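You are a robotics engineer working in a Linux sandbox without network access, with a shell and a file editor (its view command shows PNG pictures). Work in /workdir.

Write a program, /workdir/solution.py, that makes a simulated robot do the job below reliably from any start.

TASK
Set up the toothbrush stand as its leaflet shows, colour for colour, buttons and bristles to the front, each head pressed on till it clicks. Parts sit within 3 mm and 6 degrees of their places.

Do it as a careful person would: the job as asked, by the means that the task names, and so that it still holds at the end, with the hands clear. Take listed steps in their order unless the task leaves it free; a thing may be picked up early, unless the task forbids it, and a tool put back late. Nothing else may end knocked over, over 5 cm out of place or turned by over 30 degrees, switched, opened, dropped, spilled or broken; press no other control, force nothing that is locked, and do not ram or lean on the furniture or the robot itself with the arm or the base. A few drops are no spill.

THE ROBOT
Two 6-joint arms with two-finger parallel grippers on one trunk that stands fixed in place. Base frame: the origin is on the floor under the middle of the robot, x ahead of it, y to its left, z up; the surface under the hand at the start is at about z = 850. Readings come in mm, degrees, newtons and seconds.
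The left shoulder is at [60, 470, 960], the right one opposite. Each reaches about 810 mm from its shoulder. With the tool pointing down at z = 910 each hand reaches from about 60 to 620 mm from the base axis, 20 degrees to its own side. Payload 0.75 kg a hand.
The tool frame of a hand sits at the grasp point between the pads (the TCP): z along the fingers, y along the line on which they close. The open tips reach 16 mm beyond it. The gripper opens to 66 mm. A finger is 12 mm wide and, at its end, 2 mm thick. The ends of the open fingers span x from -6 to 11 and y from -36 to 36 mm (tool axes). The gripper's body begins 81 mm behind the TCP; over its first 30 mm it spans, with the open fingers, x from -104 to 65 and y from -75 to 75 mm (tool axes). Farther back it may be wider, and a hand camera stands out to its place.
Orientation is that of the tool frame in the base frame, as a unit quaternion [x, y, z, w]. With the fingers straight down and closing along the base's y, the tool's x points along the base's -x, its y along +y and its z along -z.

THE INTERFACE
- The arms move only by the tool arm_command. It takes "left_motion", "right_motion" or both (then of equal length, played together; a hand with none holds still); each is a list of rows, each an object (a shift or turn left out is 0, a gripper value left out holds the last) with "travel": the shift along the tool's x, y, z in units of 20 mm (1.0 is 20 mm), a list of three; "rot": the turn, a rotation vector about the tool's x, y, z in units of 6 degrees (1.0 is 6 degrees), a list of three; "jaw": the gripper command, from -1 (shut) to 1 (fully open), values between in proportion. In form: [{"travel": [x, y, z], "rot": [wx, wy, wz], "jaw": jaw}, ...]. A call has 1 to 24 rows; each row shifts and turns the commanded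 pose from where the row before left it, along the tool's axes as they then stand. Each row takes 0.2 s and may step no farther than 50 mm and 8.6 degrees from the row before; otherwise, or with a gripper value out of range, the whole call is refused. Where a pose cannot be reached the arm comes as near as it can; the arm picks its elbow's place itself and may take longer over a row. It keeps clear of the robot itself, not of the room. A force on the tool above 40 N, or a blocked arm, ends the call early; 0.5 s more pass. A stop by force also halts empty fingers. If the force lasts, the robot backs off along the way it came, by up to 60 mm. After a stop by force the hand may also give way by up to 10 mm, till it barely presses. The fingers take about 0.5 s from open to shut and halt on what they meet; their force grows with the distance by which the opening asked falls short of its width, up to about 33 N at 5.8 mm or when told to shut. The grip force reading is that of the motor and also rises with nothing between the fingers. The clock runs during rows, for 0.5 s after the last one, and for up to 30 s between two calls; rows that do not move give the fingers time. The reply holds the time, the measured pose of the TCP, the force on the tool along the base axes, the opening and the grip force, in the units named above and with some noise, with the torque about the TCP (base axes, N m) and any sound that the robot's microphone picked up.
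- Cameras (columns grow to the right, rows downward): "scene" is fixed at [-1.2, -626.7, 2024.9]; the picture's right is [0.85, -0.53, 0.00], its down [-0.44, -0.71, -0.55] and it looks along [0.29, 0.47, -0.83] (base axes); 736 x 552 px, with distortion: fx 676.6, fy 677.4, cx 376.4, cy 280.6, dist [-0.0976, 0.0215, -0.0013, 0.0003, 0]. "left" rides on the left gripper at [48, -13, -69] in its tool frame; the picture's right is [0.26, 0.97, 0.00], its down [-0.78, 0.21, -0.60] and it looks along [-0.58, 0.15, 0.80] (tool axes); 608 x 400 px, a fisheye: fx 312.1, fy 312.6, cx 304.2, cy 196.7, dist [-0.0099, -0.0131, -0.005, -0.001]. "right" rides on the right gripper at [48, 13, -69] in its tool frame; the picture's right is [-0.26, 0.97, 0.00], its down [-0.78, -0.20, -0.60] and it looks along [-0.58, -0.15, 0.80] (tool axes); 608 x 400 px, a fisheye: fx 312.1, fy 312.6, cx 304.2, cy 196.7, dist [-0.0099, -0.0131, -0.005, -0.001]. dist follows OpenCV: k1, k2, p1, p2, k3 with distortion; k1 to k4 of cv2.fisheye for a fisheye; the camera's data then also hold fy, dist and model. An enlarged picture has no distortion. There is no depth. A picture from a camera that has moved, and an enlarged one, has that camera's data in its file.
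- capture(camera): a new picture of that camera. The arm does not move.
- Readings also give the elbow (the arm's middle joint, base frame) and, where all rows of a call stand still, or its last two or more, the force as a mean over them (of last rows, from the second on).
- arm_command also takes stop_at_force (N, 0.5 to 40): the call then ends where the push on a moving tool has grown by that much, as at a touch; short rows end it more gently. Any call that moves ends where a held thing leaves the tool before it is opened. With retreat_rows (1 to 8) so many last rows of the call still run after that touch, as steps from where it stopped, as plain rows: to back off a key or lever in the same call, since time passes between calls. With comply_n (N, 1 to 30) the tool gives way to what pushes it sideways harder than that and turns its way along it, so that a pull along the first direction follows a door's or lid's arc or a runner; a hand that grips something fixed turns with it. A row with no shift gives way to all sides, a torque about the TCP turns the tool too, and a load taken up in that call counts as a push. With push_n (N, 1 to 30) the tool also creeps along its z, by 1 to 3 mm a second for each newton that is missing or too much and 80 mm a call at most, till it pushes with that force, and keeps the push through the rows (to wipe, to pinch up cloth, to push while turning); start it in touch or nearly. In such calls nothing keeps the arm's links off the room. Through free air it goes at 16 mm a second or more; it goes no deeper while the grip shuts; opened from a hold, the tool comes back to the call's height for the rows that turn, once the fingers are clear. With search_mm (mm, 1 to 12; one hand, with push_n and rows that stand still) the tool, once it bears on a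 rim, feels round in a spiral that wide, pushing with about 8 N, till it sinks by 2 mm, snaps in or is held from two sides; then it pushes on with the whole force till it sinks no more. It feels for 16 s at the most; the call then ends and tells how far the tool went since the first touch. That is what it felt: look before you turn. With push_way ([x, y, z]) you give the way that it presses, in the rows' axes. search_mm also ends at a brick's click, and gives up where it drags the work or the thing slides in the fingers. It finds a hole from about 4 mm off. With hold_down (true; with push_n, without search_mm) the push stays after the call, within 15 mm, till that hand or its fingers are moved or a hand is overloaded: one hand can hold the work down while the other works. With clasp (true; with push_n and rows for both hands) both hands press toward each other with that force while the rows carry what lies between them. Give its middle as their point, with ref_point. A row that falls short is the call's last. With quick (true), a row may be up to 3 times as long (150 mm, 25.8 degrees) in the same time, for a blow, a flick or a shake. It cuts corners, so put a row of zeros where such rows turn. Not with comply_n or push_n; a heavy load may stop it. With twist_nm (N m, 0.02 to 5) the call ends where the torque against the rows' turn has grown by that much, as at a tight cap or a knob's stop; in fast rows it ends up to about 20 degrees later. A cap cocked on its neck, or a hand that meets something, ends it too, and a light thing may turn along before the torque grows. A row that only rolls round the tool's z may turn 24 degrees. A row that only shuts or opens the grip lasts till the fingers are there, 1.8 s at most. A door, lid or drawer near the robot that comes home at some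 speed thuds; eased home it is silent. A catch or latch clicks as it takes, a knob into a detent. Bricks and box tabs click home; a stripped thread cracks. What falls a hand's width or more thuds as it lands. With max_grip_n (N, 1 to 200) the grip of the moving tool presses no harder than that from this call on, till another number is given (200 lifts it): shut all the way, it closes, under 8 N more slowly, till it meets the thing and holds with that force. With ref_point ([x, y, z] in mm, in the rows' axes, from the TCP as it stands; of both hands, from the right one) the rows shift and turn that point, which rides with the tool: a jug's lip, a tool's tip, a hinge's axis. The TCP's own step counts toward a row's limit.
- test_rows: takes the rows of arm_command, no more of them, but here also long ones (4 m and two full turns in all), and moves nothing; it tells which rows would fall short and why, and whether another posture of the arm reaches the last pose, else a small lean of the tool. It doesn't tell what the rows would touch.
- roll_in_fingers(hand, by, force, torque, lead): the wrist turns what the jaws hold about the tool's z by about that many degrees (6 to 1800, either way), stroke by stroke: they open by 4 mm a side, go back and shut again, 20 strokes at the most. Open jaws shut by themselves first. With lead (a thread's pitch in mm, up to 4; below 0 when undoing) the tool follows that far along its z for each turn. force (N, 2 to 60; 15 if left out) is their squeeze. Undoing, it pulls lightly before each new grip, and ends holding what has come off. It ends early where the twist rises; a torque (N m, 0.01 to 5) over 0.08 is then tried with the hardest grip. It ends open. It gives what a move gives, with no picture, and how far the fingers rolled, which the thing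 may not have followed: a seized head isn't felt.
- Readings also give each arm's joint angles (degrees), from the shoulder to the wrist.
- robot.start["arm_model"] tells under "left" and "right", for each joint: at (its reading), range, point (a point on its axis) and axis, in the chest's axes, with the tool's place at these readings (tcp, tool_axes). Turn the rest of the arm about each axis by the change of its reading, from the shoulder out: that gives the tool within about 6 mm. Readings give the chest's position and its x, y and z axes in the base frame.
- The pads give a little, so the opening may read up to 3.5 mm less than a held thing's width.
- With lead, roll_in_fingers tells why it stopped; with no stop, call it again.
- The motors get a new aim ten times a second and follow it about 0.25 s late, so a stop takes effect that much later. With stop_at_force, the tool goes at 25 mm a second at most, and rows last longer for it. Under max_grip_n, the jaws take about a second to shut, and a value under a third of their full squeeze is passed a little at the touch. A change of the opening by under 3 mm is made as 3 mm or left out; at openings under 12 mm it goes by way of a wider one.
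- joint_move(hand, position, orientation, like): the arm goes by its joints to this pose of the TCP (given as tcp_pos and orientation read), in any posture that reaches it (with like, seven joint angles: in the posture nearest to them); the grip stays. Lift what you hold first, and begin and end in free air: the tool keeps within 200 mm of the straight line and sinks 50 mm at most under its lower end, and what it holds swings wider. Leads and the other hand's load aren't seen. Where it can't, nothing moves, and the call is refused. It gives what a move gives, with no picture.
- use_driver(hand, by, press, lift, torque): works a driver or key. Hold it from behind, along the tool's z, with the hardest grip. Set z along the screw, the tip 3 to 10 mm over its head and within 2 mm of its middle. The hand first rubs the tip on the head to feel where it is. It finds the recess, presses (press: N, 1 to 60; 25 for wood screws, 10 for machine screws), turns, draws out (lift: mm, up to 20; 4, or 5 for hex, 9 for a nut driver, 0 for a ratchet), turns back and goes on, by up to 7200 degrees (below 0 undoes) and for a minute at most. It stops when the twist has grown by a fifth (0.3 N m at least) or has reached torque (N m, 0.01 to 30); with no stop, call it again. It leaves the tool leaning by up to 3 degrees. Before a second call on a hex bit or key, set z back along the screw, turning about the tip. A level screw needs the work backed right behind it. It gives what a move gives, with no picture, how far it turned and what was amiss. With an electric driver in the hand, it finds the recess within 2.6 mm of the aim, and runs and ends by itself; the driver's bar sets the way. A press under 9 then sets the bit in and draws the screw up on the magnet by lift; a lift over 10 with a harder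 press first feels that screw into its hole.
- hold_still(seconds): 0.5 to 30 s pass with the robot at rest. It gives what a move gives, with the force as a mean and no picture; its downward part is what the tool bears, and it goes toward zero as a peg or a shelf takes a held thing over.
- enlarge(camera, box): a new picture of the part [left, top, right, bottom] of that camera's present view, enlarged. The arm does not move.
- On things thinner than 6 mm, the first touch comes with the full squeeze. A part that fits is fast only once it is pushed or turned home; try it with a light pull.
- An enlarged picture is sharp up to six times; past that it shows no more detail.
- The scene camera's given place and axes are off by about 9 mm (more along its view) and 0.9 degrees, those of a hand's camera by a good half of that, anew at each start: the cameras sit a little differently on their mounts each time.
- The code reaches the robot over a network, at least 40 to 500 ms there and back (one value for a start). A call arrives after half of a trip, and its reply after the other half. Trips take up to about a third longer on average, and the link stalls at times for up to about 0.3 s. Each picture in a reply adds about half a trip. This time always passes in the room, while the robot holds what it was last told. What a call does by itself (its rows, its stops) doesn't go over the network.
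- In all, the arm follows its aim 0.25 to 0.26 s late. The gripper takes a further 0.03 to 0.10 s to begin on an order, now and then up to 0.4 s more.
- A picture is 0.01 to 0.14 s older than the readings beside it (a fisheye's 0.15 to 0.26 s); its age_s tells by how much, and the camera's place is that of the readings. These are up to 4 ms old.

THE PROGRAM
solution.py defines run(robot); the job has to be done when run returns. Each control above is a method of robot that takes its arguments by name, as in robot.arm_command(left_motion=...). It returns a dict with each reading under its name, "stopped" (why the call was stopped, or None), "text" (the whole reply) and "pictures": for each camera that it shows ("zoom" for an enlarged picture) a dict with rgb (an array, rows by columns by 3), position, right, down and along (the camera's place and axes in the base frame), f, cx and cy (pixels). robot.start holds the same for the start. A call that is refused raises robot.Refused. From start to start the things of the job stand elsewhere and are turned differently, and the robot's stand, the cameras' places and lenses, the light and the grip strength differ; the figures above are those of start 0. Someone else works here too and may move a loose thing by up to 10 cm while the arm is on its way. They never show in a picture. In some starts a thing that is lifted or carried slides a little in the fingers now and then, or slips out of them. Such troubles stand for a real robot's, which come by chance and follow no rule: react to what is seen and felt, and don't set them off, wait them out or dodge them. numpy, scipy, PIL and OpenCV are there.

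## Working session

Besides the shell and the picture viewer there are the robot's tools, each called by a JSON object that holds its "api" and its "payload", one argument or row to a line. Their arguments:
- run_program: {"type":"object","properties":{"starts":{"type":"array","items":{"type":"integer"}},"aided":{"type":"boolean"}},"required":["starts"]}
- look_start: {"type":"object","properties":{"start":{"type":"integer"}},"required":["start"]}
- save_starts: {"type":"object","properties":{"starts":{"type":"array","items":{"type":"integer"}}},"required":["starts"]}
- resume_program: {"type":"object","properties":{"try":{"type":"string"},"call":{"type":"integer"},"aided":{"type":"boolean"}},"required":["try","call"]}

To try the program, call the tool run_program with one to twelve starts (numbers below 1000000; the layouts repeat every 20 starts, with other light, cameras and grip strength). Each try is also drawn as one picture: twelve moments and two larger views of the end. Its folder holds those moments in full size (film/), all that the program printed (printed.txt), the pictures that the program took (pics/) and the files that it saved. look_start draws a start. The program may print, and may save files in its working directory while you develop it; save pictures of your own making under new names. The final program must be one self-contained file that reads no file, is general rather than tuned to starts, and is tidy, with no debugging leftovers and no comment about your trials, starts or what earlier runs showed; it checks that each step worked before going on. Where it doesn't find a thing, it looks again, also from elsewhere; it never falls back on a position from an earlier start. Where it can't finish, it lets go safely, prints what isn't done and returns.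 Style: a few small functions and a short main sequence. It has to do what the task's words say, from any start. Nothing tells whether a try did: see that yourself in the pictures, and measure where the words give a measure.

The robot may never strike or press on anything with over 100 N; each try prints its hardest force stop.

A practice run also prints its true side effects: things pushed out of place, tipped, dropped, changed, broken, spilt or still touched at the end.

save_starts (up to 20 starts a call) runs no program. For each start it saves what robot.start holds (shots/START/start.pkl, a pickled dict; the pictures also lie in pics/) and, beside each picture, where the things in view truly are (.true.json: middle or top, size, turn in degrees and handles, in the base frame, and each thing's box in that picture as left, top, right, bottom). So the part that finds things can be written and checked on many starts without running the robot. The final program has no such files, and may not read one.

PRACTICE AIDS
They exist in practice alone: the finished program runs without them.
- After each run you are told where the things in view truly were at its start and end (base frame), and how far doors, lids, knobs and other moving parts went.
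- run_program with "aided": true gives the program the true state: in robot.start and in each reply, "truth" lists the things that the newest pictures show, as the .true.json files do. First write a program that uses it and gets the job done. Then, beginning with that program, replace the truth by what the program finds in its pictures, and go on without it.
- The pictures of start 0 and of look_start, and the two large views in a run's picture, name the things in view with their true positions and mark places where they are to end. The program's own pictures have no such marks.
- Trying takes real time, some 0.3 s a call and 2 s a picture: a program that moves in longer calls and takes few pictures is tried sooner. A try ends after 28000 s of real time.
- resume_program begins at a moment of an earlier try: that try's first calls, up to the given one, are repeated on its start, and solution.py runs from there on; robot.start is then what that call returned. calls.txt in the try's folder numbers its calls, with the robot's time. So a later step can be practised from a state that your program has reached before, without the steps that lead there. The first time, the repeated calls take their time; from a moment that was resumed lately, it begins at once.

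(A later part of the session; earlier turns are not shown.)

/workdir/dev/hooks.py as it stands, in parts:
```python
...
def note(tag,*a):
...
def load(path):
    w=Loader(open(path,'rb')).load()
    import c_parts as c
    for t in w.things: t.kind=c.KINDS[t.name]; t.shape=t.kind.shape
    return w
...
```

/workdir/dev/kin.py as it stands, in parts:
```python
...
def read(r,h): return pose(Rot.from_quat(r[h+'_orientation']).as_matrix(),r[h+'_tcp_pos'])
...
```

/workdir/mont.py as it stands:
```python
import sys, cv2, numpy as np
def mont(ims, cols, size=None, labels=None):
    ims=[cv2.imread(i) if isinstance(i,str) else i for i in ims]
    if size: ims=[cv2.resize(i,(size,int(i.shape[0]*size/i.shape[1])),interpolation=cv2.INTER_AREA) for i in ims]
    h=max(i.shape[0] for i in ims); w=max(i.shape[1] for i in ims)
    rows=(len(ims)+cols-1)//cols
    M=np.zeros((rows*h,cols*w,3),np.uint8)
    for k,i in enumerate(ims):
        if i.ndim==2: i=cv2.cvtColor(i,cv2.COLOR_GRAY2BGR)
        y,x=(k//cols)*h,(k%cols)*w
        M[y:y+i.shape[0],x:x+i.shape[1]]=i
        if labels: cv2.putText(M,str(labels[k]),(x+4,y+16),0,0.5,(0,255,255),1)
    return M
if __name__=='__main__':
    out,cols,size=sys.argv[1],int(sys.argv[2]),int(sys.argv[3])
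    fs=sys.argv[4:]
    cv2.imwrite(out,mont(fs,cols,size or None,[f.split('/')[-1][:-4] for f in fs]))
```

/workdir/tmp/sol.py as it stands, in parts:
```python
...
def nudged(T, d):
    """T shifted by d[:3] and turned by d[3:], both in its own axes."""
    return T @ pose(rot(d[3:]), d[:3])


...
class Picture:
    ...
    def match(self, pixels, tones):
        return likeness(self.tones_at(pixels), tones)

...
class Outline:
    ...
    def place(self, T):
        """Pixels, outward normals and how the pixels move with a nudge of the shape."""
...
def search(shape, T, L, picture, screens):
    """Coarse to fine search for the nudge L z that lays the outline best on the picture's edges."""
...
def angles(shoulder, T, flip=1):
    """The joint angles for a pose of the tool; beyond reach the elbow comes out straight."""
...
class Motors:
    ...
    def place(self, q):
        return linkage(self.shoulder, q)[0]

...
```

```bash
cd /workdir; python - <<'EOF'
import glob,re,numpy as np
n=0
for d in sorted(glob.glob('runs/0[34]*')):
    try: L=open(d+'/log.txt').read().splitlines()
    except: continue
    cur='';k=0;out=[]
    for l in L:
        m=re.match(r'\[(\d+)\] plan (\S+ ?\S*)',l)
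        if m: cur=m[2]; c0=int(m[1]); k+=1
        m=re.match(r'\[(\d+)\] held \[(.*)\]',l)
        if m:
            v=np.array(m[2].split(),float); n+=1
            if np.abs(v[:3]).max()>4: out.append(f'{k}:{cur} held {v[:3].tolist()}')
        m=re.match(r'\[(\d+)\] slid (.*?) (\d\.\d+) (\d\.\d+) (\d\.\d+) \[(.*)\]',l)
        if m and float(m[4])>max(float(m[3])+.12,.62): out.append(f'{k}:{m[2]} +{int(m[1])-c0} slid {m[3]}>{m[4]} {np.array(m[6].split(),float).tolist()}')
        if 'left the tool' in l or 'thud' in l: out.append(f'{k}:{cur} OUT '+l[:8])
    if out: print(d[5:],*out,sep=' | ')
print(n)
EOF
```

```text
040_start22 | 0: OUT [57] !!  | 0: OUT [74] !! 
040_start27 | 0: OUT [58] !! 
040_start36 | 0: OUT [62] !!  | 0: OUT [82] !!  | 0: OUT [102] !!
041_start22 | 0: OUT [57] !!  | 0: OUT [77] !!  | 4:black handle held [-1.1, 0.5, -15.7]
041_start24 | 0: OUT [52] !!  | 0: OUT [72] !!  | 0: OUT [94] !! 
041_start27 | 0: OUT [52] !! 
041_start36 | 0: OUT [59] !!  | 0: OUT [77] !!  | 0: OUT [95] !! 
041_start39 | 0: OUT [75] !!  | 0: OUT [93] !!  | 0: OUT [109] !! | 11:head right OUT [742] !!
042_start21 | 0: OUT [63] !!  | 0: OUT [84] !!  | 2:pink handle +22 slid 0.63>0.81 [1.3, 1.6, 2.3, 1.1, -1.1, 0.1] | 8:head +19 slid 0.38>0.65 [-0.1, 0.1, -0.2, -2.0, -0.3, 0.0] | 15:tube +36 slid 0.66>0.83 [2.2, 1.2, -0.6, -1.3, -0.4, 6.6] | 15:tube +54 slid 0.62>0.81 [0.9, 0.2, -0.6, -0.9, 0.4, 2.6]
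042_start23 | 0: OUT [61] !!  | 3:white handle +24 slid 0.7>0.89 [-0.8, -2.9, 1.7, -0.7, 0.1, -0.3] | 3:white handle +41 slid 0.7>0.9 [-0.6, -2.4, 1.4, -0.4, 0.1, -0.2] | 3:white handle +62 slid 0.67>0.81 [-0.7, -2.7, 2.0, -1.2, 0.2, 0.1] | 3:white handle +79 slid 0.69>0.9 [-0.6, -2.2, 1.3, -0.3, 0.1, -0.3] | 3:white handle +97 slid 0.69>0.89 [-0.6, -2.3, 1.4, -0.3, 0.1, -0.2] | 3:white handle +108 slid 0.58>0.9 [-0.6, -2.3, 16.9, -0.8, 0.2, 0.3] | 3:white handle +110 slid 0.61>0.9 [1.6, -0.6, -15.3, -0.5, -1.2, 3.5] | 3:white handle +117 slid 0.7>0.9 [-0.5, -1.9, 1.2, -0.2, 0.0, -0.2] | 3:white handle +150 slid 0.57>0.91 [-0.6, -2.3, 17.3, -1.0, 0.3, -0.0] | 3:white handle +152 slid 0.61>0.91 [-0.0, -0.0, -12.4, 0.0, 0.1, 3.1] | 11:head +15 slid 0.65>0.8 [-0.6, -1.2, -0.1, -5.0, 2.8, -0.3] | 11:head +25 slid 0.65>0.89 [0.7, 0.0, -0.1, 2.9, -1.7, -0.1] | 16:tube +19 slid 0.64>0.89 [3.0, -0.9, -0.5, 0.1, -0.1, -1.6] | 16:tube +25 slid 0.71>0.88 [-0.1, -0.2, -0.2, -0.3, 2.0, -1.9] | 16:tube +36 slid 0.69>0.88 [1.4, 0.2, 0.1, 1.1, -0.7, -4.4] | 16:tube +38 slid 0.54>0.83 [-0.8, 1.6, -0.0, 1.4, 2.3, -2.2] | 17:floss +17 slid 0.15>0.99 [-1.9, 0.6, 2.1, 0.2, -4.6, 1.8]
042_start25 | 0: OUT [114] !! | 0: OUT [131] !! | 0: OUT [147] !! | 2:pink handle +20 slid 0.72>0.97 [-2.2, 0.3, 2.2, 0.2, 1.6, 0.0] | 15:tube +17 slid 0.69>0.89 [1.9, -0.9, -0.1, -0.3, -0.0, -1.5] | 15:tube +23 slid 0.67>0.88 [0.9, -1.2, -0.7, -1.0, 1.6, -3.0] | 15:tube +37 slid 0.62>0.89 [1.0, 1.0, 0.0, 1.0, 1.1, -2.7]
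042_start28 | 0: OUT [77] !!  | 0: OUT [132] !! | 0: OUT [147] !! | 0: OUT [166] !! | 2:pink handle +19 slid 0.71>0.96 [-2.5, -0.6, 2.5, -0.5, 1.7, 0.0] | 2:pink handle +40 slid 0.65>0.83 [-0.5, 0.6, 10.4, 0.4, 1.4, -0.0] | 2:pink handle +43 slid 0.66>0.93 [0.8, 0.0, -7.9, -0.4, -0.4, -0.6] | 11:cover +78 slid 0.37>0.92 [-1.4, 1.8, 0.9, 4.9, 2.5, 1.4] | 14:cup +22 slid 0.72>1.0 [-1.0, -2.2, 1.3, -1.6, 0.8, -0.7] | 15:tube +18 slid 0.7>0.93 [2.7, 0.6, -0.3, 1.6, -0.2, -1.9] | 15:tube +22 slid 0.68>0.95 [0.4, -0.3, 1.0, -1.3, -1.8, -0.6] | 15:tube +43 slid 0.6>0.83 [0.6, -2.1, -2.2, 1.0, 2.4, -6.3] | 15:tube +45 slid 0.59>0.91 [-2.9, 1.0, -0.1, -0.1, -1.1, 4.4] | 15:tube +46 slid 0.4>0.94 [2.6, -2.2, -1.2, 0.3, 1.1, 1.3] | 15:tube +48 slid 0.67>0.92 [-2.3, 0.9, 0.1, 0.4, -1.0, 0.1] | 15:tube +49 slid 0.6>0.85 [0.7, -1.4, -1.3, 0.7, 1.3, -5.3] | 15:tube +70 slid 0.66>0.97 [3.6, -2.3, -0.4, 0.0, 0.2, 0.8]
042_start33 | 14:cup +23 slid 0.73>0.96 [-0.5, -0.7, 0.4, -0.6, 0.4, -0.5]
042_start38 | 0: OUT [63] !!  | 0: OUT [82] !!  | 9:head +19 slid 0.74>0.89 [0.2, -0.0, 0.2, 3.2, 1.3, -0.2] | 15:tube +23 slid 0.7>0.91 [1.8, 2.6, -0.2, 0.8, 0.1, 3.0] | 15:tube +41 slid 0.73>0.88 [2.1, 0.7, -0.8, -1.0, -0.5, 1.2] | 15:tube +59 slid 0.66>0.99 [1.8, 2.1, -0.9, -0.5, -0.3, 2.4] | 15:tube +77 slid 0.71>0.99 [1.3, 1.4, -0.6, -0.5, -0.3, 2.7]
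043_start40 | 0: OUT [101] !! | 9:head +21 slid 0.4>0.64 [0.1, -0.0, 0.5, 2.5, -1.0, 0.1] | 15:tube +21 slid 0.73>0.97 [1.8, 2.6, -0.1, 0.9, 0.1, 2.7] | 15:tube +37 slid 0.75>0.95 [1.6, 2.6, 0.4, 1.6, -1.1, 2.5] | 15:tube +39 slid 0.56>0.93 [2.5, 2.1, -0.5, 0.3, -0.6, 0.6] | 15:tube +42 slid 0.47>0.94 [3.6, 1.6, -0.6, -0.7, -1.4, 3.8] | 15:tube +68 slid 0.66>0.8 [0.7, -0.5, -0.3, -1.1, 0.6, -1.6] | 15:tube +94 slid 0.58>0.82 [-0.4, 5.2, 0.5, 4.7, 0.9, -0.8] | 15:tube +106 slid 0.71>0.99 [1.6, -2.4, -0.1, -2.4, -0.6, -0.3] | 16:floss +22 slid 0.72>0.98 [0.1, 0.7, -0.4, 2.3, -0.6, 1.8]
043_start46 | 0: OUT [48] !!  | 0: OUT [69] !!  | 3:white handle +22 slid 0.68>0.96 [-2.5, -0.8, 2.3, -0.7, 1.3, 0.0]
043_start49 | 12:cover +45 slid 0.44>0.84 [-0.3, -0.4, 0.1, -0.3, 3.0, 0.3] | 12:cover +61 slid 0.54>0.91 [-0.4, 0.2, -0.1, 1.2, 3.2, 0.7] | 12:cover +95 slid 0.71>0.97 [-0.3, 0.1, -1.4, -0.1, -2.4, 0.8] | 12:cover +96 slid 0.37>0.92 [-0.2, 0.6, 0.6, 1.7, 2.9, -1.0] | 12:cover +128 slid 0.5>0.92 [-0.7, 0.5, 0.1, 0.7, 3.8, -1.6] | 12:cover +152 slid 0.63>0.93 [0.1, -0.1, 0.7, 0.5, -3.2, 0.3] | 12:cover +166 slid 0.73>0.96 [-1.2, -0.3, 0.5, 0.3, -1.7, 0.6] | 13:cover +119 slid 0.71>0.92 [0.2, 0.8, 0.1, 1.1, 0.8, -0.8] | 13:cover +141 slid 0.59>0.92 [0.3, -0.1, 2.7, -0.4, -0.7, -0.2] | 13:cover +142 slid 0.65>0.91 [-2.0, -0.5, 0.5, -0.1, -2.8, 0.7] | 14:cover +165 slid 0.71>0.91 [-0.6, -0.2, 0.6, -0.1, -2.4, -0.5] | 15:cover +64 slid 0.73>0.9 [-2.4, 0.8, -1.0, 0.3, 1.3, -0.6] | 15:cover +135 slid 0.65>0.95 [0.6, -0.1, 2.9, 0.2, 0.6, -0.1] | 15:cover +151 slid 0.72>0.94 [-1.6, -0.1, -0.1, -0.1, -2.6, 0.3] | 16:cover +143 slid 0.36>0.9 [2.6, 0.3, 1.5, 0.3, -0.5, 0.8]
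043_start50 | 1:bar left OUT [227] !! | 1:bar left OUT [304] !! | 1:bar left OUT [327] !! | 13:cover +52 slid 0.49>0.94 [0.8, 3.4, -0.5, 0.1, -0.1, -0.8] | 14:cover +52 slid 0.73>0.89 [-0.2, -0.1, 0.4, -1.8, 1.1, -3.6] | 15:cup +16 slid 0.33>0.76 [1.9, 5.3, -7.4, 6.1, -1.0, 0.2] | 17:floss +22 slid 0.75>1.0 [2.0, -0.3, 0.0, -0.5, -0.2, 0.3]
043_start51 | 16:cover +73 slid 0.48>0.84 [0.6, -0.3, -0.1, -3.1, -0.7, 0.0] | 20:tube +16 slid 0.5>0.81 [-2.3, -2.6, 0.0, -1.7, 0.2, 3.7] | 20:tube +33 slid 0.72>0.85 [2.1, 0.9, -0.1, 0.3, 0.1, -0.6] | 20:tube +34 slid 0.32>0.86 [-0.7, -0.6, -0.7, 0.7, -2.0, 3.0] | 21:floss +29 slid 0.62>0.89 [-2.7, -0.6, 1.4, -0.3, 3.6, 2.6]
043_start52 | 2:pink handle +23 slid 0.63>0.95 [-2.4, 0.6, 2.1, 0.0, 1.5, 0.1] | 3:white handle +10 slid 0.72>0.87 [-0.2, 0.2, -7.0, -0.4, -0.3, -0.1] | 3:white handle held [-0.7, 3.4, -12.3] | 8:head +18 slid 0.63>0.77 [-0.6, -0.4, -0.1, 2.3, 1.8, 0.5] | 8:head +19 slid 0.69>0.86 [-0.2, 0.3, 0.4, -2.2, -0.0, -1.4] | 11:cover +54 slid 0.58>0.87 [-0.0, -0.0, 2.6, -3.1, 0.7, -0.1] | 11:cover +70 slid 0.43>0.94 [0.9, 2.2, -1.0, 0.8, -1.4, -0.0] | 12:cover +88 slid 0.71>0.85 [-0.1, -0.5, -0.2, -1.2, -0.9, 1.3] | 14:cup right held [0.7, 6.0, -0.3] | 15:tube +23 slid 0.46>0.85 [2.6, 2.0, -0.2, 3.0, 0.6, -5.4] | 15:tube +44 slid 0.5>0.69 [3.2, 2.4, 0.7, 2.3, -2.3, -2.3] | 17:floss +27 slid 0.59>0.77 [1.3, 2.1, -1.9, 1.4, -0.6, -2.4] | 17:floss +41 slid 0.61>0.83 [1.6, 2.6, -2.5, 2.1, -0.2, 2.5] | 17:floss +51 slid 0.34>0.91 [3.4, 0.0, 1.5, -0.1, -3.2, -0.9] | 17:floss +71 slid 0.55>0.98 [0.2, -1.0, 0.2, -0.7, -1.9, 1.1]
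043_start54 | 4:black handle +54 slid 0.68>0.83 [-9.7, -1.4, 11.5, -0.7, 4.2, 0.0] | 4:black handle +57 slid 0.38>0.95 [7.7, -14.3, -10.9, -6.5, -4.5, -1.1] | 7:yellow ring +27 slid 0.15>0.94 [-0.7, 0.8, -0.7, 0.6, 0.5, -0.1] | 8:blue ring +25 slid 0.33>0.93 [0.1, -0.9, -0.7, -0.5, -0.2, -0.1] | 14:cover +22 slid 0.36>0.93 [1.0, 0.3, -0.4, 3.9, -2.3, -3.0] | 14:cover +41 slid 0.29>0.98 [-0.0, 2.1, 0.7, 6.6, -1.0, 0.2] | 14:cover +56 slid 0.39>0.88 [0.1, 0.8, 0.4, 6.2, -1.1, 0.7] | 14:cover +75 slid 0.71>0.98 [0.3, 0.1, -0.2, 2.3, -0.5, -0.4] | 14:cover +104 slid 0.44>0.65 [0.0, 4.3, 3.9, 18.9, 0.4, -0.1] | 14:cover +125 slid 0.45>0.97 [3.0, 12.4, -2.6, 17.0, 0.1, 0.8] | 15:cover +162 slid 0.6>0.94 [0.9, 0.9, 2.3, -1.4, -0.5, -2.0] | 16:cover +142 slid 0.65>0.87 [1.3, 3.7, -1.8, -2.4, 0.7, -0.1] | 16:cover +148 slid 0.24>0.95 [-1.6, 7.5, 2.4, 4.0, 0.5, 2.1] | 16:cover +160 slid 0.74>0.93 [-0.1, 0.3, 1.9, 11.1, -0.2, -0.4]
043_start55 | 11:cover +49 slid 0.65>0.83 [0.5, -0.5, 0.1, -1.0, -1.3, -2.1] | 15:tube +20 slid 0.65>0.86 [-0.4, 1.0, -0.5, 0.2, 1.6, 1.4] | 15:tube +36 slid 0.46>0.96 [1.4, 1.7, -0.4, -0.2, 1.2, 2.0] | 16:floss +33 slid 0.6>0.96 [-1.3, 0.0, 1.4, 0.3, 3.4, 1.9] | 16:floss +38 slid 0.48>0.7 [0.4, 1.5, -1.9, 1.9, 0.4, 1.4]
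045_start61 | 17:floss +28 slid 0.69>0.85 [0.3, 1.2, -0.6, 1.3, 0.2, 0.3]
045_start62 | 2:pink handle +21 slid 0.72>0.98 [-1.9, -0.3, 2.0, -0.1, 0.7, -0.1] | 3:white handle +21 slid 0.61>0.92 [-1.3, -0.4, 1.6, 0.1, -0.0, -0.1] | 4:black handle +28 slid 0.7>0.91 [2.4, 0.6, -5.0, 0.2, -0.9, -0.1] | 13:cover +25 slid 0.66>0.89 [0.7, -0.8, -0.5, 0.3, -0.5, 0.6] | 13:cover +47 slid 0.73>0.88 [0.6, -0.8, -0.4, 0.2, -0.6, -0.1] | 14:cover +25 slid 0.65>0.93 [-0.6, 0.1, -0.4, -0.8, -0.4, 3.3] | 18:tube +15 slid 0.61>0.95 [0.7, -1.9, -0.6, -2.7, -3.0, -17.1]
045_start67 | 2:pink handle +108 slid 0.74>0.98 [-0.8, -0.1, -2.2, 0.0, -0.0, 0.0] | 2:pink handle +150 slid 0.68>0.88 [-0.2, 0.5, -3.0, 0.4, -0.0, 0.1] | 4:white handle +41 slid 0.67>0.99 [-2.0, -0.5, -0.4, -0.2, 0.6, -1.3] | 5:black handle +31 slid 0.2>1.0 [6.5, 19.3, -1.4, -0.9, 0.4, -0.1] | 5:black handle +34 slid 0.32>0.89 [-5.8, -18.5, 3.0, -0.9, 0.8, -0.3] | 13:cover +38 slid 0.72>0.9 [-0.6, 0.0, -0.2, 1.3, 1.6, 0.2] | 13:cover +59 slid 0.75>0.89 [-0.3, -0.2, -0.1, -1.3, 1.0, -0.5] | 13:cover +116 slid 0.7>0.85 [-0.3, 0.6, -0.0, 3.7, 0.9, -0.7] | 17:tube +23 slid 0.1>0.81 [1.2, 0.6, 1.6, -1.1, -0.7, -0.1] | 17:tube +34 slid 0.71>0.85 [-0.5, -1.9, -0.8, -0.4, 1.8, -5.8] | 18:floss +25 slid 0.71>0.87 [-0.6, -0.1, 0.7, 1.1, 1.0, 0.9]
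045_start68 | 2:pink handle +20 slid 0.72>0.98 [-1.8, -0.0, 1.8, 0.0, 1.0, -0.1] | 5:green ring OUT [462] !!
045_start76 | 4:black handle +10 slid 0.52>0.94 [1.2, -7.8, -11.4, -4.7, -0.7, 2.8] | 4:black handle held [-0.5, 0.2, -13.6] | 4:black handle OUT [405] !!
369
```

View /workdir/runs/045_start68/film.png

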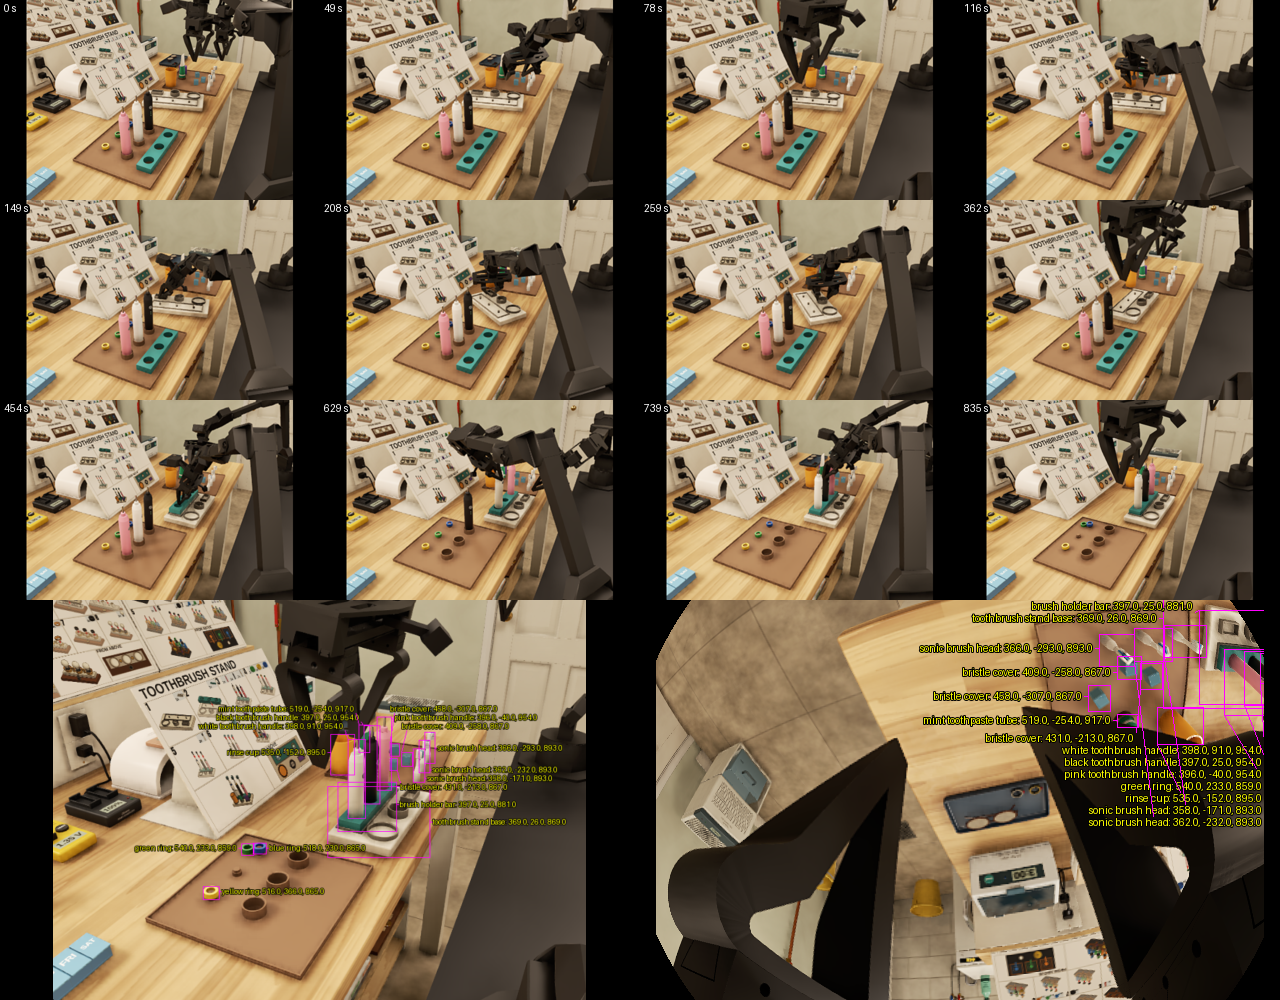

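```bash
cd /workdir; for s in 67 62 61; do d=runs/045_start$s; grep MARK $d/log.txt | tail -1; ls $d/st/p*.pkl | wc -l; stat -c '%y' $d/st/p$(ls $d/st | grep ^p | tr -d 'p.kl' | sort -n | head -1).pkl $d/log.txt | cut -c12-19 | xargs; grep -c AGAIN $d/log.txt; done; awk '/plan pink handle/{f=1} f' runs/045_start67/log.txt | grep -E "plan|lower|rel|AGAIN|spy|down|held" | cut -c1-250 | head -30
```

```text
[1588] MARK floss cpu 235
399
08:03:37 08:57:14
11
[1426] MARK floss cpu 233
382
08:03:20 08:54:33
3
[1326] MARK floss cpu 212
345
08:03:39 08:51:33
0
[181] plan pink handle left 0.2 (((0, 62, 50, 0), (1, 62, 50, 0)), 0)
[194]   spy pink [492, 322, 970] y-84 t0 d33
[194] held [-1.   0.6  0.6  0.4  0.3 -0.6]
[199]   spy pink [445, -72, 994] y-86 t1 d398
[204] lower [ 1.2  1.4 18.3] [ 1.5  1.4 14.4] [-0.8 -0.6  8.2]
[205]   spy pink [445, -72, 980] y-85 t1 d14
[206] rel [ 0.3 -1.1 26.4 -0.6 -0.1  0.5]
[214] lower [-2.7 -0.3  2.8] [-2.3 -0.3  0.1] [-1.1 -0.2 -4.4]
[216] lower [-0.  -0.2 -4.5] [ 1.7  0.2 -4. ]
[216] down [ 1.2  1.2 14.  -0.6 -0.2 -0.2] [-0.1  0.7  1.9]
[217]   spy pink [448, -72, 968] y-85 t1 d12
[218] rel [ 1.2  0.9 13.8 -0.7 -0.1 -0.2]
[218] AGAIN
[221]   spy pink [448, -71, 992] y-85 t0 d24
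[226] lower [-0.4 -1.1 12. ] [ 0.4 -1.  11.7] [-0.3 -1.4  7.7]
[227]   spy pink [443, -71, 979] y-86 t0 d14
[228] rel [-0.7 -2.2 25.6  0.  -0.  -0.9]
[249] lower [-1.4  2.   6.1] [-2.  -0.9  4. ] [-1.9 -0.1 -0. ] [-1.5  0.  -2.6] [-0.6  0.  -5.1]
[252] lower [ 0.9  0.  -5.5] [ 1.6 -0.2 -5.7] [ 2.6 -0.6 -6.9]
[252] down [ 2.4  1.1 11.1 -0.1 -0.5 -1.2] [-2.2  1.8  2.3]
[253]   spy pink [447, -73, 965] y-87 t1 d15
[254] rel [ 0.9  0.8 11.2 -0.3  0.7 -1.3]
[254] AGAIN
[257]   spy pink [448, -70, 996] y-85 t0 d31
[263] lower [ 0.2  0.9 15. ] [-0.5  0.3 11.5] [0.5 0.1 9.4] [ 0.2 -0.8  5.4]
[264]   spy pink [445, -71, 976] y-85 t0 d20
[265] rel [-0.5 -1.  22.6  0.2 -0.1 -0.5]
[273] lower [-2.6 -0.3  0.6] [-2.7 -0.1 -5.7]
[277] lower [-1.7  0.4 -7.3] [ 1.1  0.3 -7.2] [ 1.   0.1 -9.4] [ 1.7 -0.2 -9.7]
[277] down [ 1.4  0.8  8.3 -0.1 -0.6 -1.1] [-1.2  2.   4.3]
```

```bash
cd /workdir; d=runs/045_start79/ov; python mont.py tmp/m.png 3 420 $d/148.jpg $d/149.jpg $d/150.jpg $d/151.jpg $d/152.jpg $d/153.jpg; grep -E "^\[69[0-6]\]" runs/045_start79/log.txt | grep " go " | cut -c1-170
```

```text
[693]   go [ 381.  -40. 1022.] miss [ 1.5 -0.9  3.8] dq [ 0.02  0.21 -1.01  0.28  0.57 -0.19] F [-1.  2. -1.] w 20.5 contact
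[695]   go [ 379.  -11. 1066.] miss [ 2.3 -1.3 -0.7] dq [ 0.03  0.49 -0.64  0.23  0.06 -0.09] F [ 4. -7.  1.] w 35.5 
```

View /workdir/tmp/m.png

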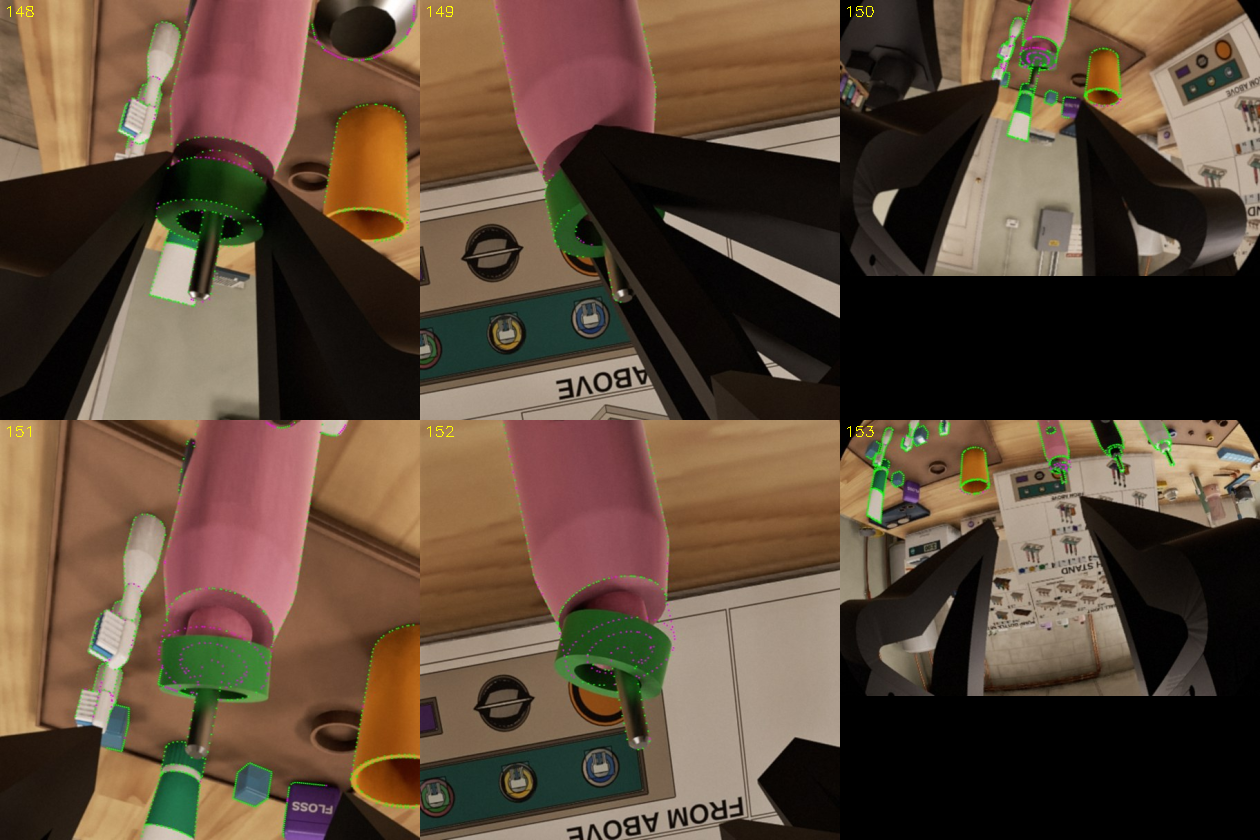

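```bash
cd /workdir; cat > tmp/r1.py <<'EOF'
import os; os.environ['OMP_NUM_THREADS']=os.environ['OPENBLAS_NUM_THREADS']='1'
import sys,glob; sys.path[:0]=['/workdir/dev']
from hooks import *
from k_main import *
def calls(d):
    f=open(d+'/log.pkl','rb')
    while 1:
        try: yield pickle.load(f)
        except EOFError: return
d='/workdir/runs/'+sys.argv[1]; a,b=int(sys.argv[2]),int(sys.argv[3]); hand=sys.argv[4]
w=load(f'{d}/st/v{a}.pkl'); arm=getattr(w,hand); A=arm.place(arm.aim); print('bias',(arm.bias/DEG).round(2).tolist(),'q',arm.q/DEG)
R=rz(-arm.q[0]); p0=arm.read[:3,3].copy(); a0=A[:3,3].copy()
for i,(n,kw,r) in enumerate(calls(d)):
    if not a<i+1<=b or hand+'_motion' not in kw: continue
    for row in kw[hand+'_motion']: A=nudged(A,np.r_[np.multiply(row.get('travel',[0]*3),20),np.multiply(row.get('rot',[0]*3),6*DEG)])
    arm.note(r); aim=angles(arm.shoulder,A)
    print(i+1,'aim',R@(A[:3,3]-a0),'tcp',R@(arm.read[:3,3]-p0),'lead',np.array2string((aim+arm.sag(arm.q)-arm.bias-arm.q)/DEG,precision=1))
EOF
python tmp/r1.py 045_start79 654 695 left
```

```text
bias [0.34, -0.06, 0.32, -0.27, -0.12, 0.51] q [-53.2  29.2  52.4 -14.6  66.6  25.8]
655 aim [-2.2 -3.  -4. ] tcp [  0.9  -0.  -11.1] lead [-0.3 -1.5  1.5  0.  -0.6  0. ]
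656 aim [-3.8 -3.6 -8. ] tcp [ -1.3  -0.2 -15.4] lead [-0.3 -1.5  1.4  0.1 -0.6 -0. ]
657 aim [ -4.1  -4.1 -12. ] tcp [ -2.1  -1.7 -18.6] lead [-0.2 -1.4  1.3 -0.2 -0.6  0.1]
658 aim [ -4.   -3.7 -16. ] tcp [ -2.3  -2.2 -23. ] lead [-0.1 -1.4  1.2 -0.1 -0.5 -0. ]
659 aim [ -3.9  -3.1 -20. ] tcp [ -2.5  -2.  -26.1] lead [-0.1 -1.3  1.3 -0.2 -0.6  0.1]
660 aim [ -3.6  -2.6 -24. ] tcp [ -1.8  -2.4 -30.6] lead [-0.  -1.4  1.2 -0.  -0.4  0.3]
661 aim [ -3.6  -1.9 -28. ] tcp [ -2.3  -2.1 -35.1] lead [ 0.1 -1.3  1.1 -0.1 -0.4  0.2]
662 aim [ -3.6  -0.9 -28. ] tcp [ -3.9  -2.7 -35.5] lead [ 0.2 -1.2  1.  -0.1 -0.7  0.1]
663 aim [ -3.6   0.7 -28. ] tcp [ -4.1  -1.4 -35.4] lead [ 0.2 -1.1  0.8 -0.  -0.6  0.2]
664 aim [ -1.4   0.9 -32. ] tcp [ -0.9  -0.2 -33.1] lead [ 0.1 -0.7  1.  -0.  -0.2 -0. ]
665 aim [ -1.6   0.2 -36. ] tcp [ -1.3  -0.4 -37.2] lead [ 0.  -0.8  1.1  0.2 -0.4 -0.2]
668 aim [ -1.6  -0.8 -36. ] tcp [ -2.    0.5 -37.7] lead [-0.1 -0.7  1.1 -0.1 -0.6 -0.1]
669 aim [ -1.6  -2.3 -36. ] tcp [ -1.5   0.5 -37.9] lead [-0.3 -0.8  1.1  0.2 -0.6 -0.3]
670 aim [ -1.6  -3.9 -36. ] tcp [ -1.3  -1.  -37.8] lead [-0.2 -0.8  1.1 -0.1 -0.5 -0. ]
671 aim [ -1.   -3.9 -38.5] tcp [ -1.6  -1.6 -38.6] lead [-0.2 -0.7  1.3 -0.1 -0.8  0.1]
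672 aim [ -0.9  -2.9 -38.5] tcp [ -1.2  -1.7 -38.6] lead [-0.1 -0.6  1.  -0.2 -0.4  0.4]
673 aim [ -0.9  -1.9 -38.5] tcp [ -1.   -1.7 -38.5] lead [ 0.1 -0.5  1.  -0.3 -0.2  0.5]
674 aim [ -0.9  -0.9 -38.5] tcp [ -1.3  -1.8 -38.6] lead [ 0.2 -0.6  1.  -0.3 -0.4  0.4]
675 aim [ -0.9   0.1 -38.5] tcp [ -1.6  -1.7 -38.8] lead [ 0.3 -0.6  1.  -0.5 -0.5  0.6]
676 aim [ -0.9   1.1 -38.5] tcp [ -1.9  -1.  -39.1] lead [ 0.3 -0.6  0.9 -0.4 -0.5  0.3]
677 aim [  0.2   1.  -41. ] tcp [ -1.5  -0.4 -38.6] lead [ 0.1 -0.4  1.1 -0.1 -0.9  0.2]
678 aim [  0.2   0.  -41. ] tcp [ -0.2   0.2 -38. ] lead [ 0.  -0.4  1.1 -0.2 -0.4 -0.1]
679 aim [  0.2  -1.3 -41. ] tcp [ -0.5   0.1 -38.4] lead [-0.2 -0.4  1.1  0.1 -0.5 -0.4]
680 aim [  0.2  -2.6 -41. ] tcp [ -0.5   0.2 -38.7] lead [-0.3 -0.4  1.1 -0.  -0.6 -0.4]
681 aim [  0.2  -4.  -41. ] tcp [ -0.9  -1.8 -39. ] lead [-0.3 -0.4  1.1  0.1 -0.7 -0.2]
682 aim [  0.2  -3.  -41. ] tcp [ -0.8  -1.5 -39.1] lead [-0.1 -0.4  1.1 -0.3 -0.6  0.1]
683 aim [  0.6  -2.8 -43.5] tcp [  0.3  -1.2 -39.5] lead [-0.1 -0.4  1.4 -0.3 -0.6  0.2]
684 aim [  0.4  -2.8 -46. ] tcp [  0.7  -1.6 -41.3] lead [-0.  -0.4  1.6 -0.4 -0.6  0.3]
685 aim [  0.2  -2.6 -48.5] tcp [  0.7  -1.6 -42.4] lead [-0.1 -0.4  1.8 -0.1 -0.8  0.1]
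686 aim [  0.1  -2.3 -51. ] tcp [  0.2  -2.  -48.3] lead [ 0.  -0.5  1.3 -0.1 -0.4  0.1]
687 aim [  0.   -1.9 -53.5] tcp [  0.4  -2.1 -50.5] lead [ 0.  -0.5  1.2 -0.1 -0.2  0.1]
690 aim [  0.   -1.9 -54.7] tcp [  1.   -2.  -50.5] lead [ 0.  -0.5  1.4  0.  -0.2  0.2]
691 aim [  0.   -1.9 -55.9] tcp [  1.   -2.  -50.5] lead [ 0.  -0.4  1.5 -0.  -0.2  0.2]
692 aim [  0.   -1.9 -57.1] tcp [  1.4  -1.9 -50.3] lead [ 0.  -0.5  1.9 -0.1 -0.6  0.3]
693 aim [  4.1  -2.1 -48.6] tcp [  3.   -1.3 -46.5] lead [-0.1 -0.4  1.3 -0.2 -0.8  0.1]
694 aim [  4.1  -2.1 -48.6] tcp [  3.2  -1.3 -46.5] lead [-0.  -0.3  1.  -0.3 -0.4  0.1]
695 aim [-23.9  15.4  -2.6] tcp [-20.7  14.   -7. ] lead [ 0.2 -1.3  1.3 -0.2 -0.2  0.1]
```

```bash
cd /workdir; grep -E "^\[(6[0-9][0-9])\]" runs/045_start79/log.txt | grep -E " go |rest|plan|!!" | cut -c1-135 | tail -24; cat > tmp/r2.py <<'EOF'
import os; os.environ['OMP_NUM_THREADS']=os.environ['OPENBLAS_NUM_THREADS']='1'
import sys,glob,re,numpy as np
for run in sys.argv[1:]:
  for d in sorted(glob.glob(f'/workdir/runs/{run}*')):
    L=open(d+'/log.txt').read().splitlines(); out=[]
    for i,l in enumerate(L):
        if 'contact' in l and i+1<len(L) and ' go ' in L[i+1] and 'contact' not in L[i+1] and any('END' in x for x in L[i+2:i+14]):
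            m=np.array(re.search(r'miss \[(.*?)\]',l)[1].split(),float); out.append('%.0f/%.0f'%(np.hypot(*m[:2]),m[2]))
    print(d[-11:],*out)
EOF
python tmp/r2.py 045
```

```text
[626]   go [370.  20. 995.] miss [ 0.  -0.1  0.1] dq [-0.    0.02 -0.05 -0.    0.03  0.01] F [ 0.  1. -2.] w 26.9 contact
[628]   go [ 345.   16. 1038.] miss [ 0.3 -1.7 -0.8] dq [-0.03  0.44 -0.59 -0.04  0.15  0.55] F [-0. -0. -2.] w 41.9 
[633]   go [ 256. -485. 1190.] miss [-1.7  0.2  3.2] dq [ 0.62 -0.31 -0.47 -0.63  0.26  0.65] F [-1. -1.  0.] w 39.0 
[635]   go [419. 354. 984.] miss [-2.1 -0.8 -0.6] dq [-0.48 -0.38  0.63  1.11 -0.4  -2.06] F [0. 0. 2.] w 41.9 
[636] plan green ring left 0.6 (((0, 4.8, 35, 0), (1, 4.8, 35, 0)), 0)
[639]   go [508. 359. 906.] miss [-0.8 -0.2  2.6] dq [-0.06 -0.7   0.55 -0.01 -0.48 -1.06] F [ 2.  0. -0.] w 35.8 
[641]   go [509. 345. 888.] miss [ 0.1 -0.2  1.9] dq [-0.01 -0.42  0.35 -0.2  -0.38 -0.69] F [1. 0. 2.] w 35.8 
[643]   go [508. 332. 870.] miss [-0.9 -0.3  0.7] dq [-0.11 -0.25  0.22  0.16 -0.11 -0.43] F [1. 1. 2.] w 35.8 
[644]   go [508. 332. 870.] miss [0.4 0.1 1.3] dq [-0.   -0.38  0.39 -0.15 -0.55 -0.19] F [-3. -1.  1.] w 35.8 
[645]   go [508. 332. 870.] miss [-0.5  0.2 -0.7] dq [ 0.03 -0.03  0.22 -0.09 -0.16  0.01] F [-5.  0.  2.] w 35.8 
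[647]   go [508. 333. 904.] miss [-0.9  0.6 -0.6] dq [-0.04 -0.07  0.13  0.3  -0.01 -0.68] F [ 1.  0. -3.] w 20.5 
[650]   go [ 381.  -36. 1073.] miss [ 0.7 -1.7  0. ] dq [ 0.07  0.53 -0.85 -0.34  0.36  0.33] F [ 3. -3.  2.] w 20.5 
[652]   go [ 257.  -78. 1122.] miss [ 2.2 -0.6 -2.1] dq [-0.44  0.4  -0.33  0.4   0.34 -0.39] F [-0. -3. -2.] w 39.0 
[655]   go [ 380.  -37. 1064.] miss [ 2.4 -1.6 -2.8] dq [ 0.15  0.93 -1.1  -0.12  0.52  0.32] F [ 6. -7.  2.] w 20.5 
[693]   go [ 381.  -40. 1022.] miss [ 1.5 -0.9  3.8] dq [ 0.02  0.21 -1.01  0.28  0.57 -0.19] F [-1.  2. -1.] w 20.5 contact
[695]   go [ 379.  -11. 1066.] miss [ 2.3 -1.3 -0.7] dq [ 0.03  0.49 -0.64  0.23  0.06 -0.09] F [ 4. -7.  1.] w 35.5 
045_start61 0/0 0/0 0/0 0/-0 0/0 1/0 1/-1 1/0 0/-0 0/0 1/0 0/0 0/0 1/-0 0/0 0/0
045_start62 0/0 0/0 0/-0 1/-0 0/0 1/0 0/1 0/0 0/0 0/0 1/0 1/0 0/0 1/-0 0/-0 0/1 1/1 0/0 0/0 0/0 0/0
045_start67 0/-0 1/0 1/1 0/-0 1/-0 0/-0 1/0 0/-0 0/1 0/0 0/3 2/1 0/0 0/-0 0/0 1/2 0/0 0/-0 0/0 0/-0
045_start68 1/0 0/0 0/0 0/0
045_start76 0/0 1/0 0/0
045_start79 0/0 1/0 0/0 0/0 2/4
```

```bash
cd /workdir; python tmp/r1.py 045_start67 205 216 left; python tmp/r1.py 045_start67 264 277 left | tail -7; grep -E "plan|AGAIN|down" runs/045_start67/log.txt runs/045_start62/log.txt | awk -F'log.txt:' '{print $2}' | grep -B1 -E "AGAIN" | grep -v "^--" | cut -c1-90 | xargs -d'\n' | cut -c1-1500
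```

```text
bias [-0.08, -0.38, 0.17, -0.27, -0.25, 0.44] q [-47.1  38.5  63.6 -43.3  39.8  57.1]
207 aim [-0.  1.  0.] tcp [ 0.  -0.6 -0.6] lead [-0.3  0.5  0.4  0.2  0.2 -0. ]
208 aim [-0.   2.5  0. ] tcp [-0.  -0.9 -0.6] lead [-0.1  0.4  0.4  0.4  0.2 -0.3]
209 aim [-0.   4.5  0. ] tcp [-0.2 -1.1 -1. ] lead [ 0.1  0.4  0.4  0.1  0.4 -0.1]
210 aim [-0.   6.5  0. ] tcp [-1.2 -1.4 -2.6] lead [ 0.3  0.5  0.   0.4  0.5 -0.4]
211 aim [-0.   8.9  0. ] tcp [-1.4  0.7 -3.2] lead [ 0.4  0.4  0.2 -0.   0.4  0.1]
212 aim [ 1.3  9.1 -2.5] tcp [-1.7  0.9 -5.8] lead [ 0.3  0.6 -0.1  0.1  0.1 -0.1]
213 aim [ 2.9  9.3 -5. ] tcp [-1.1  0.9 -8.5] lead [ 0.3  0.8 -0.4  0.1  0.1 -0. ]
214 aim [ 4.2  9.4 -7.5] tcp [  0.2   1.  -13.1] lead [ 0.3  0.6 -0.5  0.2  0.2 -0.2]
215 aim [  4.2   9.4 -11. ] tcp [  1.    1.  -13.2] lead [ 0.3  0.7 -0.1  0.   0.   0.1]
216 aim [  4.2   9.4 -14.5] tcp [  2.1   1.7 -12.8] lead [ 0.3  0.8  0.3  0.  -0.1  0.2]
271 aim [-0.   7.7  0. ] tcp [-1.9  0.4 -2.7] lead [ 0.4  0.9  0.2 -0.5 -0.1  0.8]
272 aim [ 2.1  7.8 -2.5] tcp [-1.1  0.6 -4.2] lead [ 0.4  1.2 -0.3 -0.1 -0.1  0.6]
273 aim [ 3.6  8.  -5. ] tcp [ -0.7   0.8 -10.6] lead [ 0.4  1.1 -0.6 -0.2 -0.1  0.4]
274 aim [ 3.6  8.  -8.5] tcp [  0.2   1.1 -12.2] lead [ 0.4  1.  -0.2 -0.6 -0.3  0.7]
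275 aim [  3.6   8.  -12. ] tcp [  2.2   1.3 -12.2] lead [ 0.3  1.   0.4 -0.3 -0.3  0.5]
276 aim [  3.6   8.  -15.5] tcp [  1.9   1.2 -14.4] lead [ 0.3  1.1  0.3 -0.5 -0.2  0.7]
277 aim [  3.6   8.  -19. ] tcp [  2.3   1.3 -14.9] lead [ 0.3  1.3  0.5 -0.3 -0.4  0.8]
[216] down [ 1.2  1.2 14.  -0.6 -0.2 -0.2] [-0.1  0.7  1.9] [218] AGAIN [252] down [ 2.4  1.1 11.1 -0.1 -0.5 -1.2] [-2.2  1.8  2.3] [254] AGAIN [277] down [ 1.4  0.8  8.3 -0.1 -0.6 -1.1] [-1.2  2.   4.3] [279] AGAIN [311] down [ 2.   0.8  7.7 -0.6 -1.   0.1] [-1.4  1.8  3.7] [313] AGAIN [344] down [ 0.5  1.4  6.6 -0.4 -0.1 -0.7] [-5.4  4.8  3.7] [346] AGAIN [370] AGAIN [394] down [ 1.8 -0.   8.4  0.3 -0.7 -0.6] [0.9 1.4 3.1] [396] AGAIN [529] down [ 3.4  1.1  7.6 -0.5 -0.3 -0.4] [-1.6  0.9  3.9] [531] AGAIN [556] down [ 4.5  1.5 10.1  0.1 -0.6 -0.6] [-1.4  1.   4.3] [558] AGAIN [625] down [1.9 4.2 4.3 0.6 0.2 0.2] [ 2.  -0.9  1. ] [627] AGAIN [1140] plan cover left 3.0 (((0, 17, 50, 90), (1, 17, 50, 0)), 270) [1187] AGAIN [411] down [ 0.9  4.7  4.5  1.3 -1.7 -1.3] [ 1.3 -2.5  8.9] [413] AGAIN [1002] plan cover left 0.5 (((0, 17, 40, 180), (1, 17, 40, 0)), 180) [1040] AGAIN [1059] AGAIN
```

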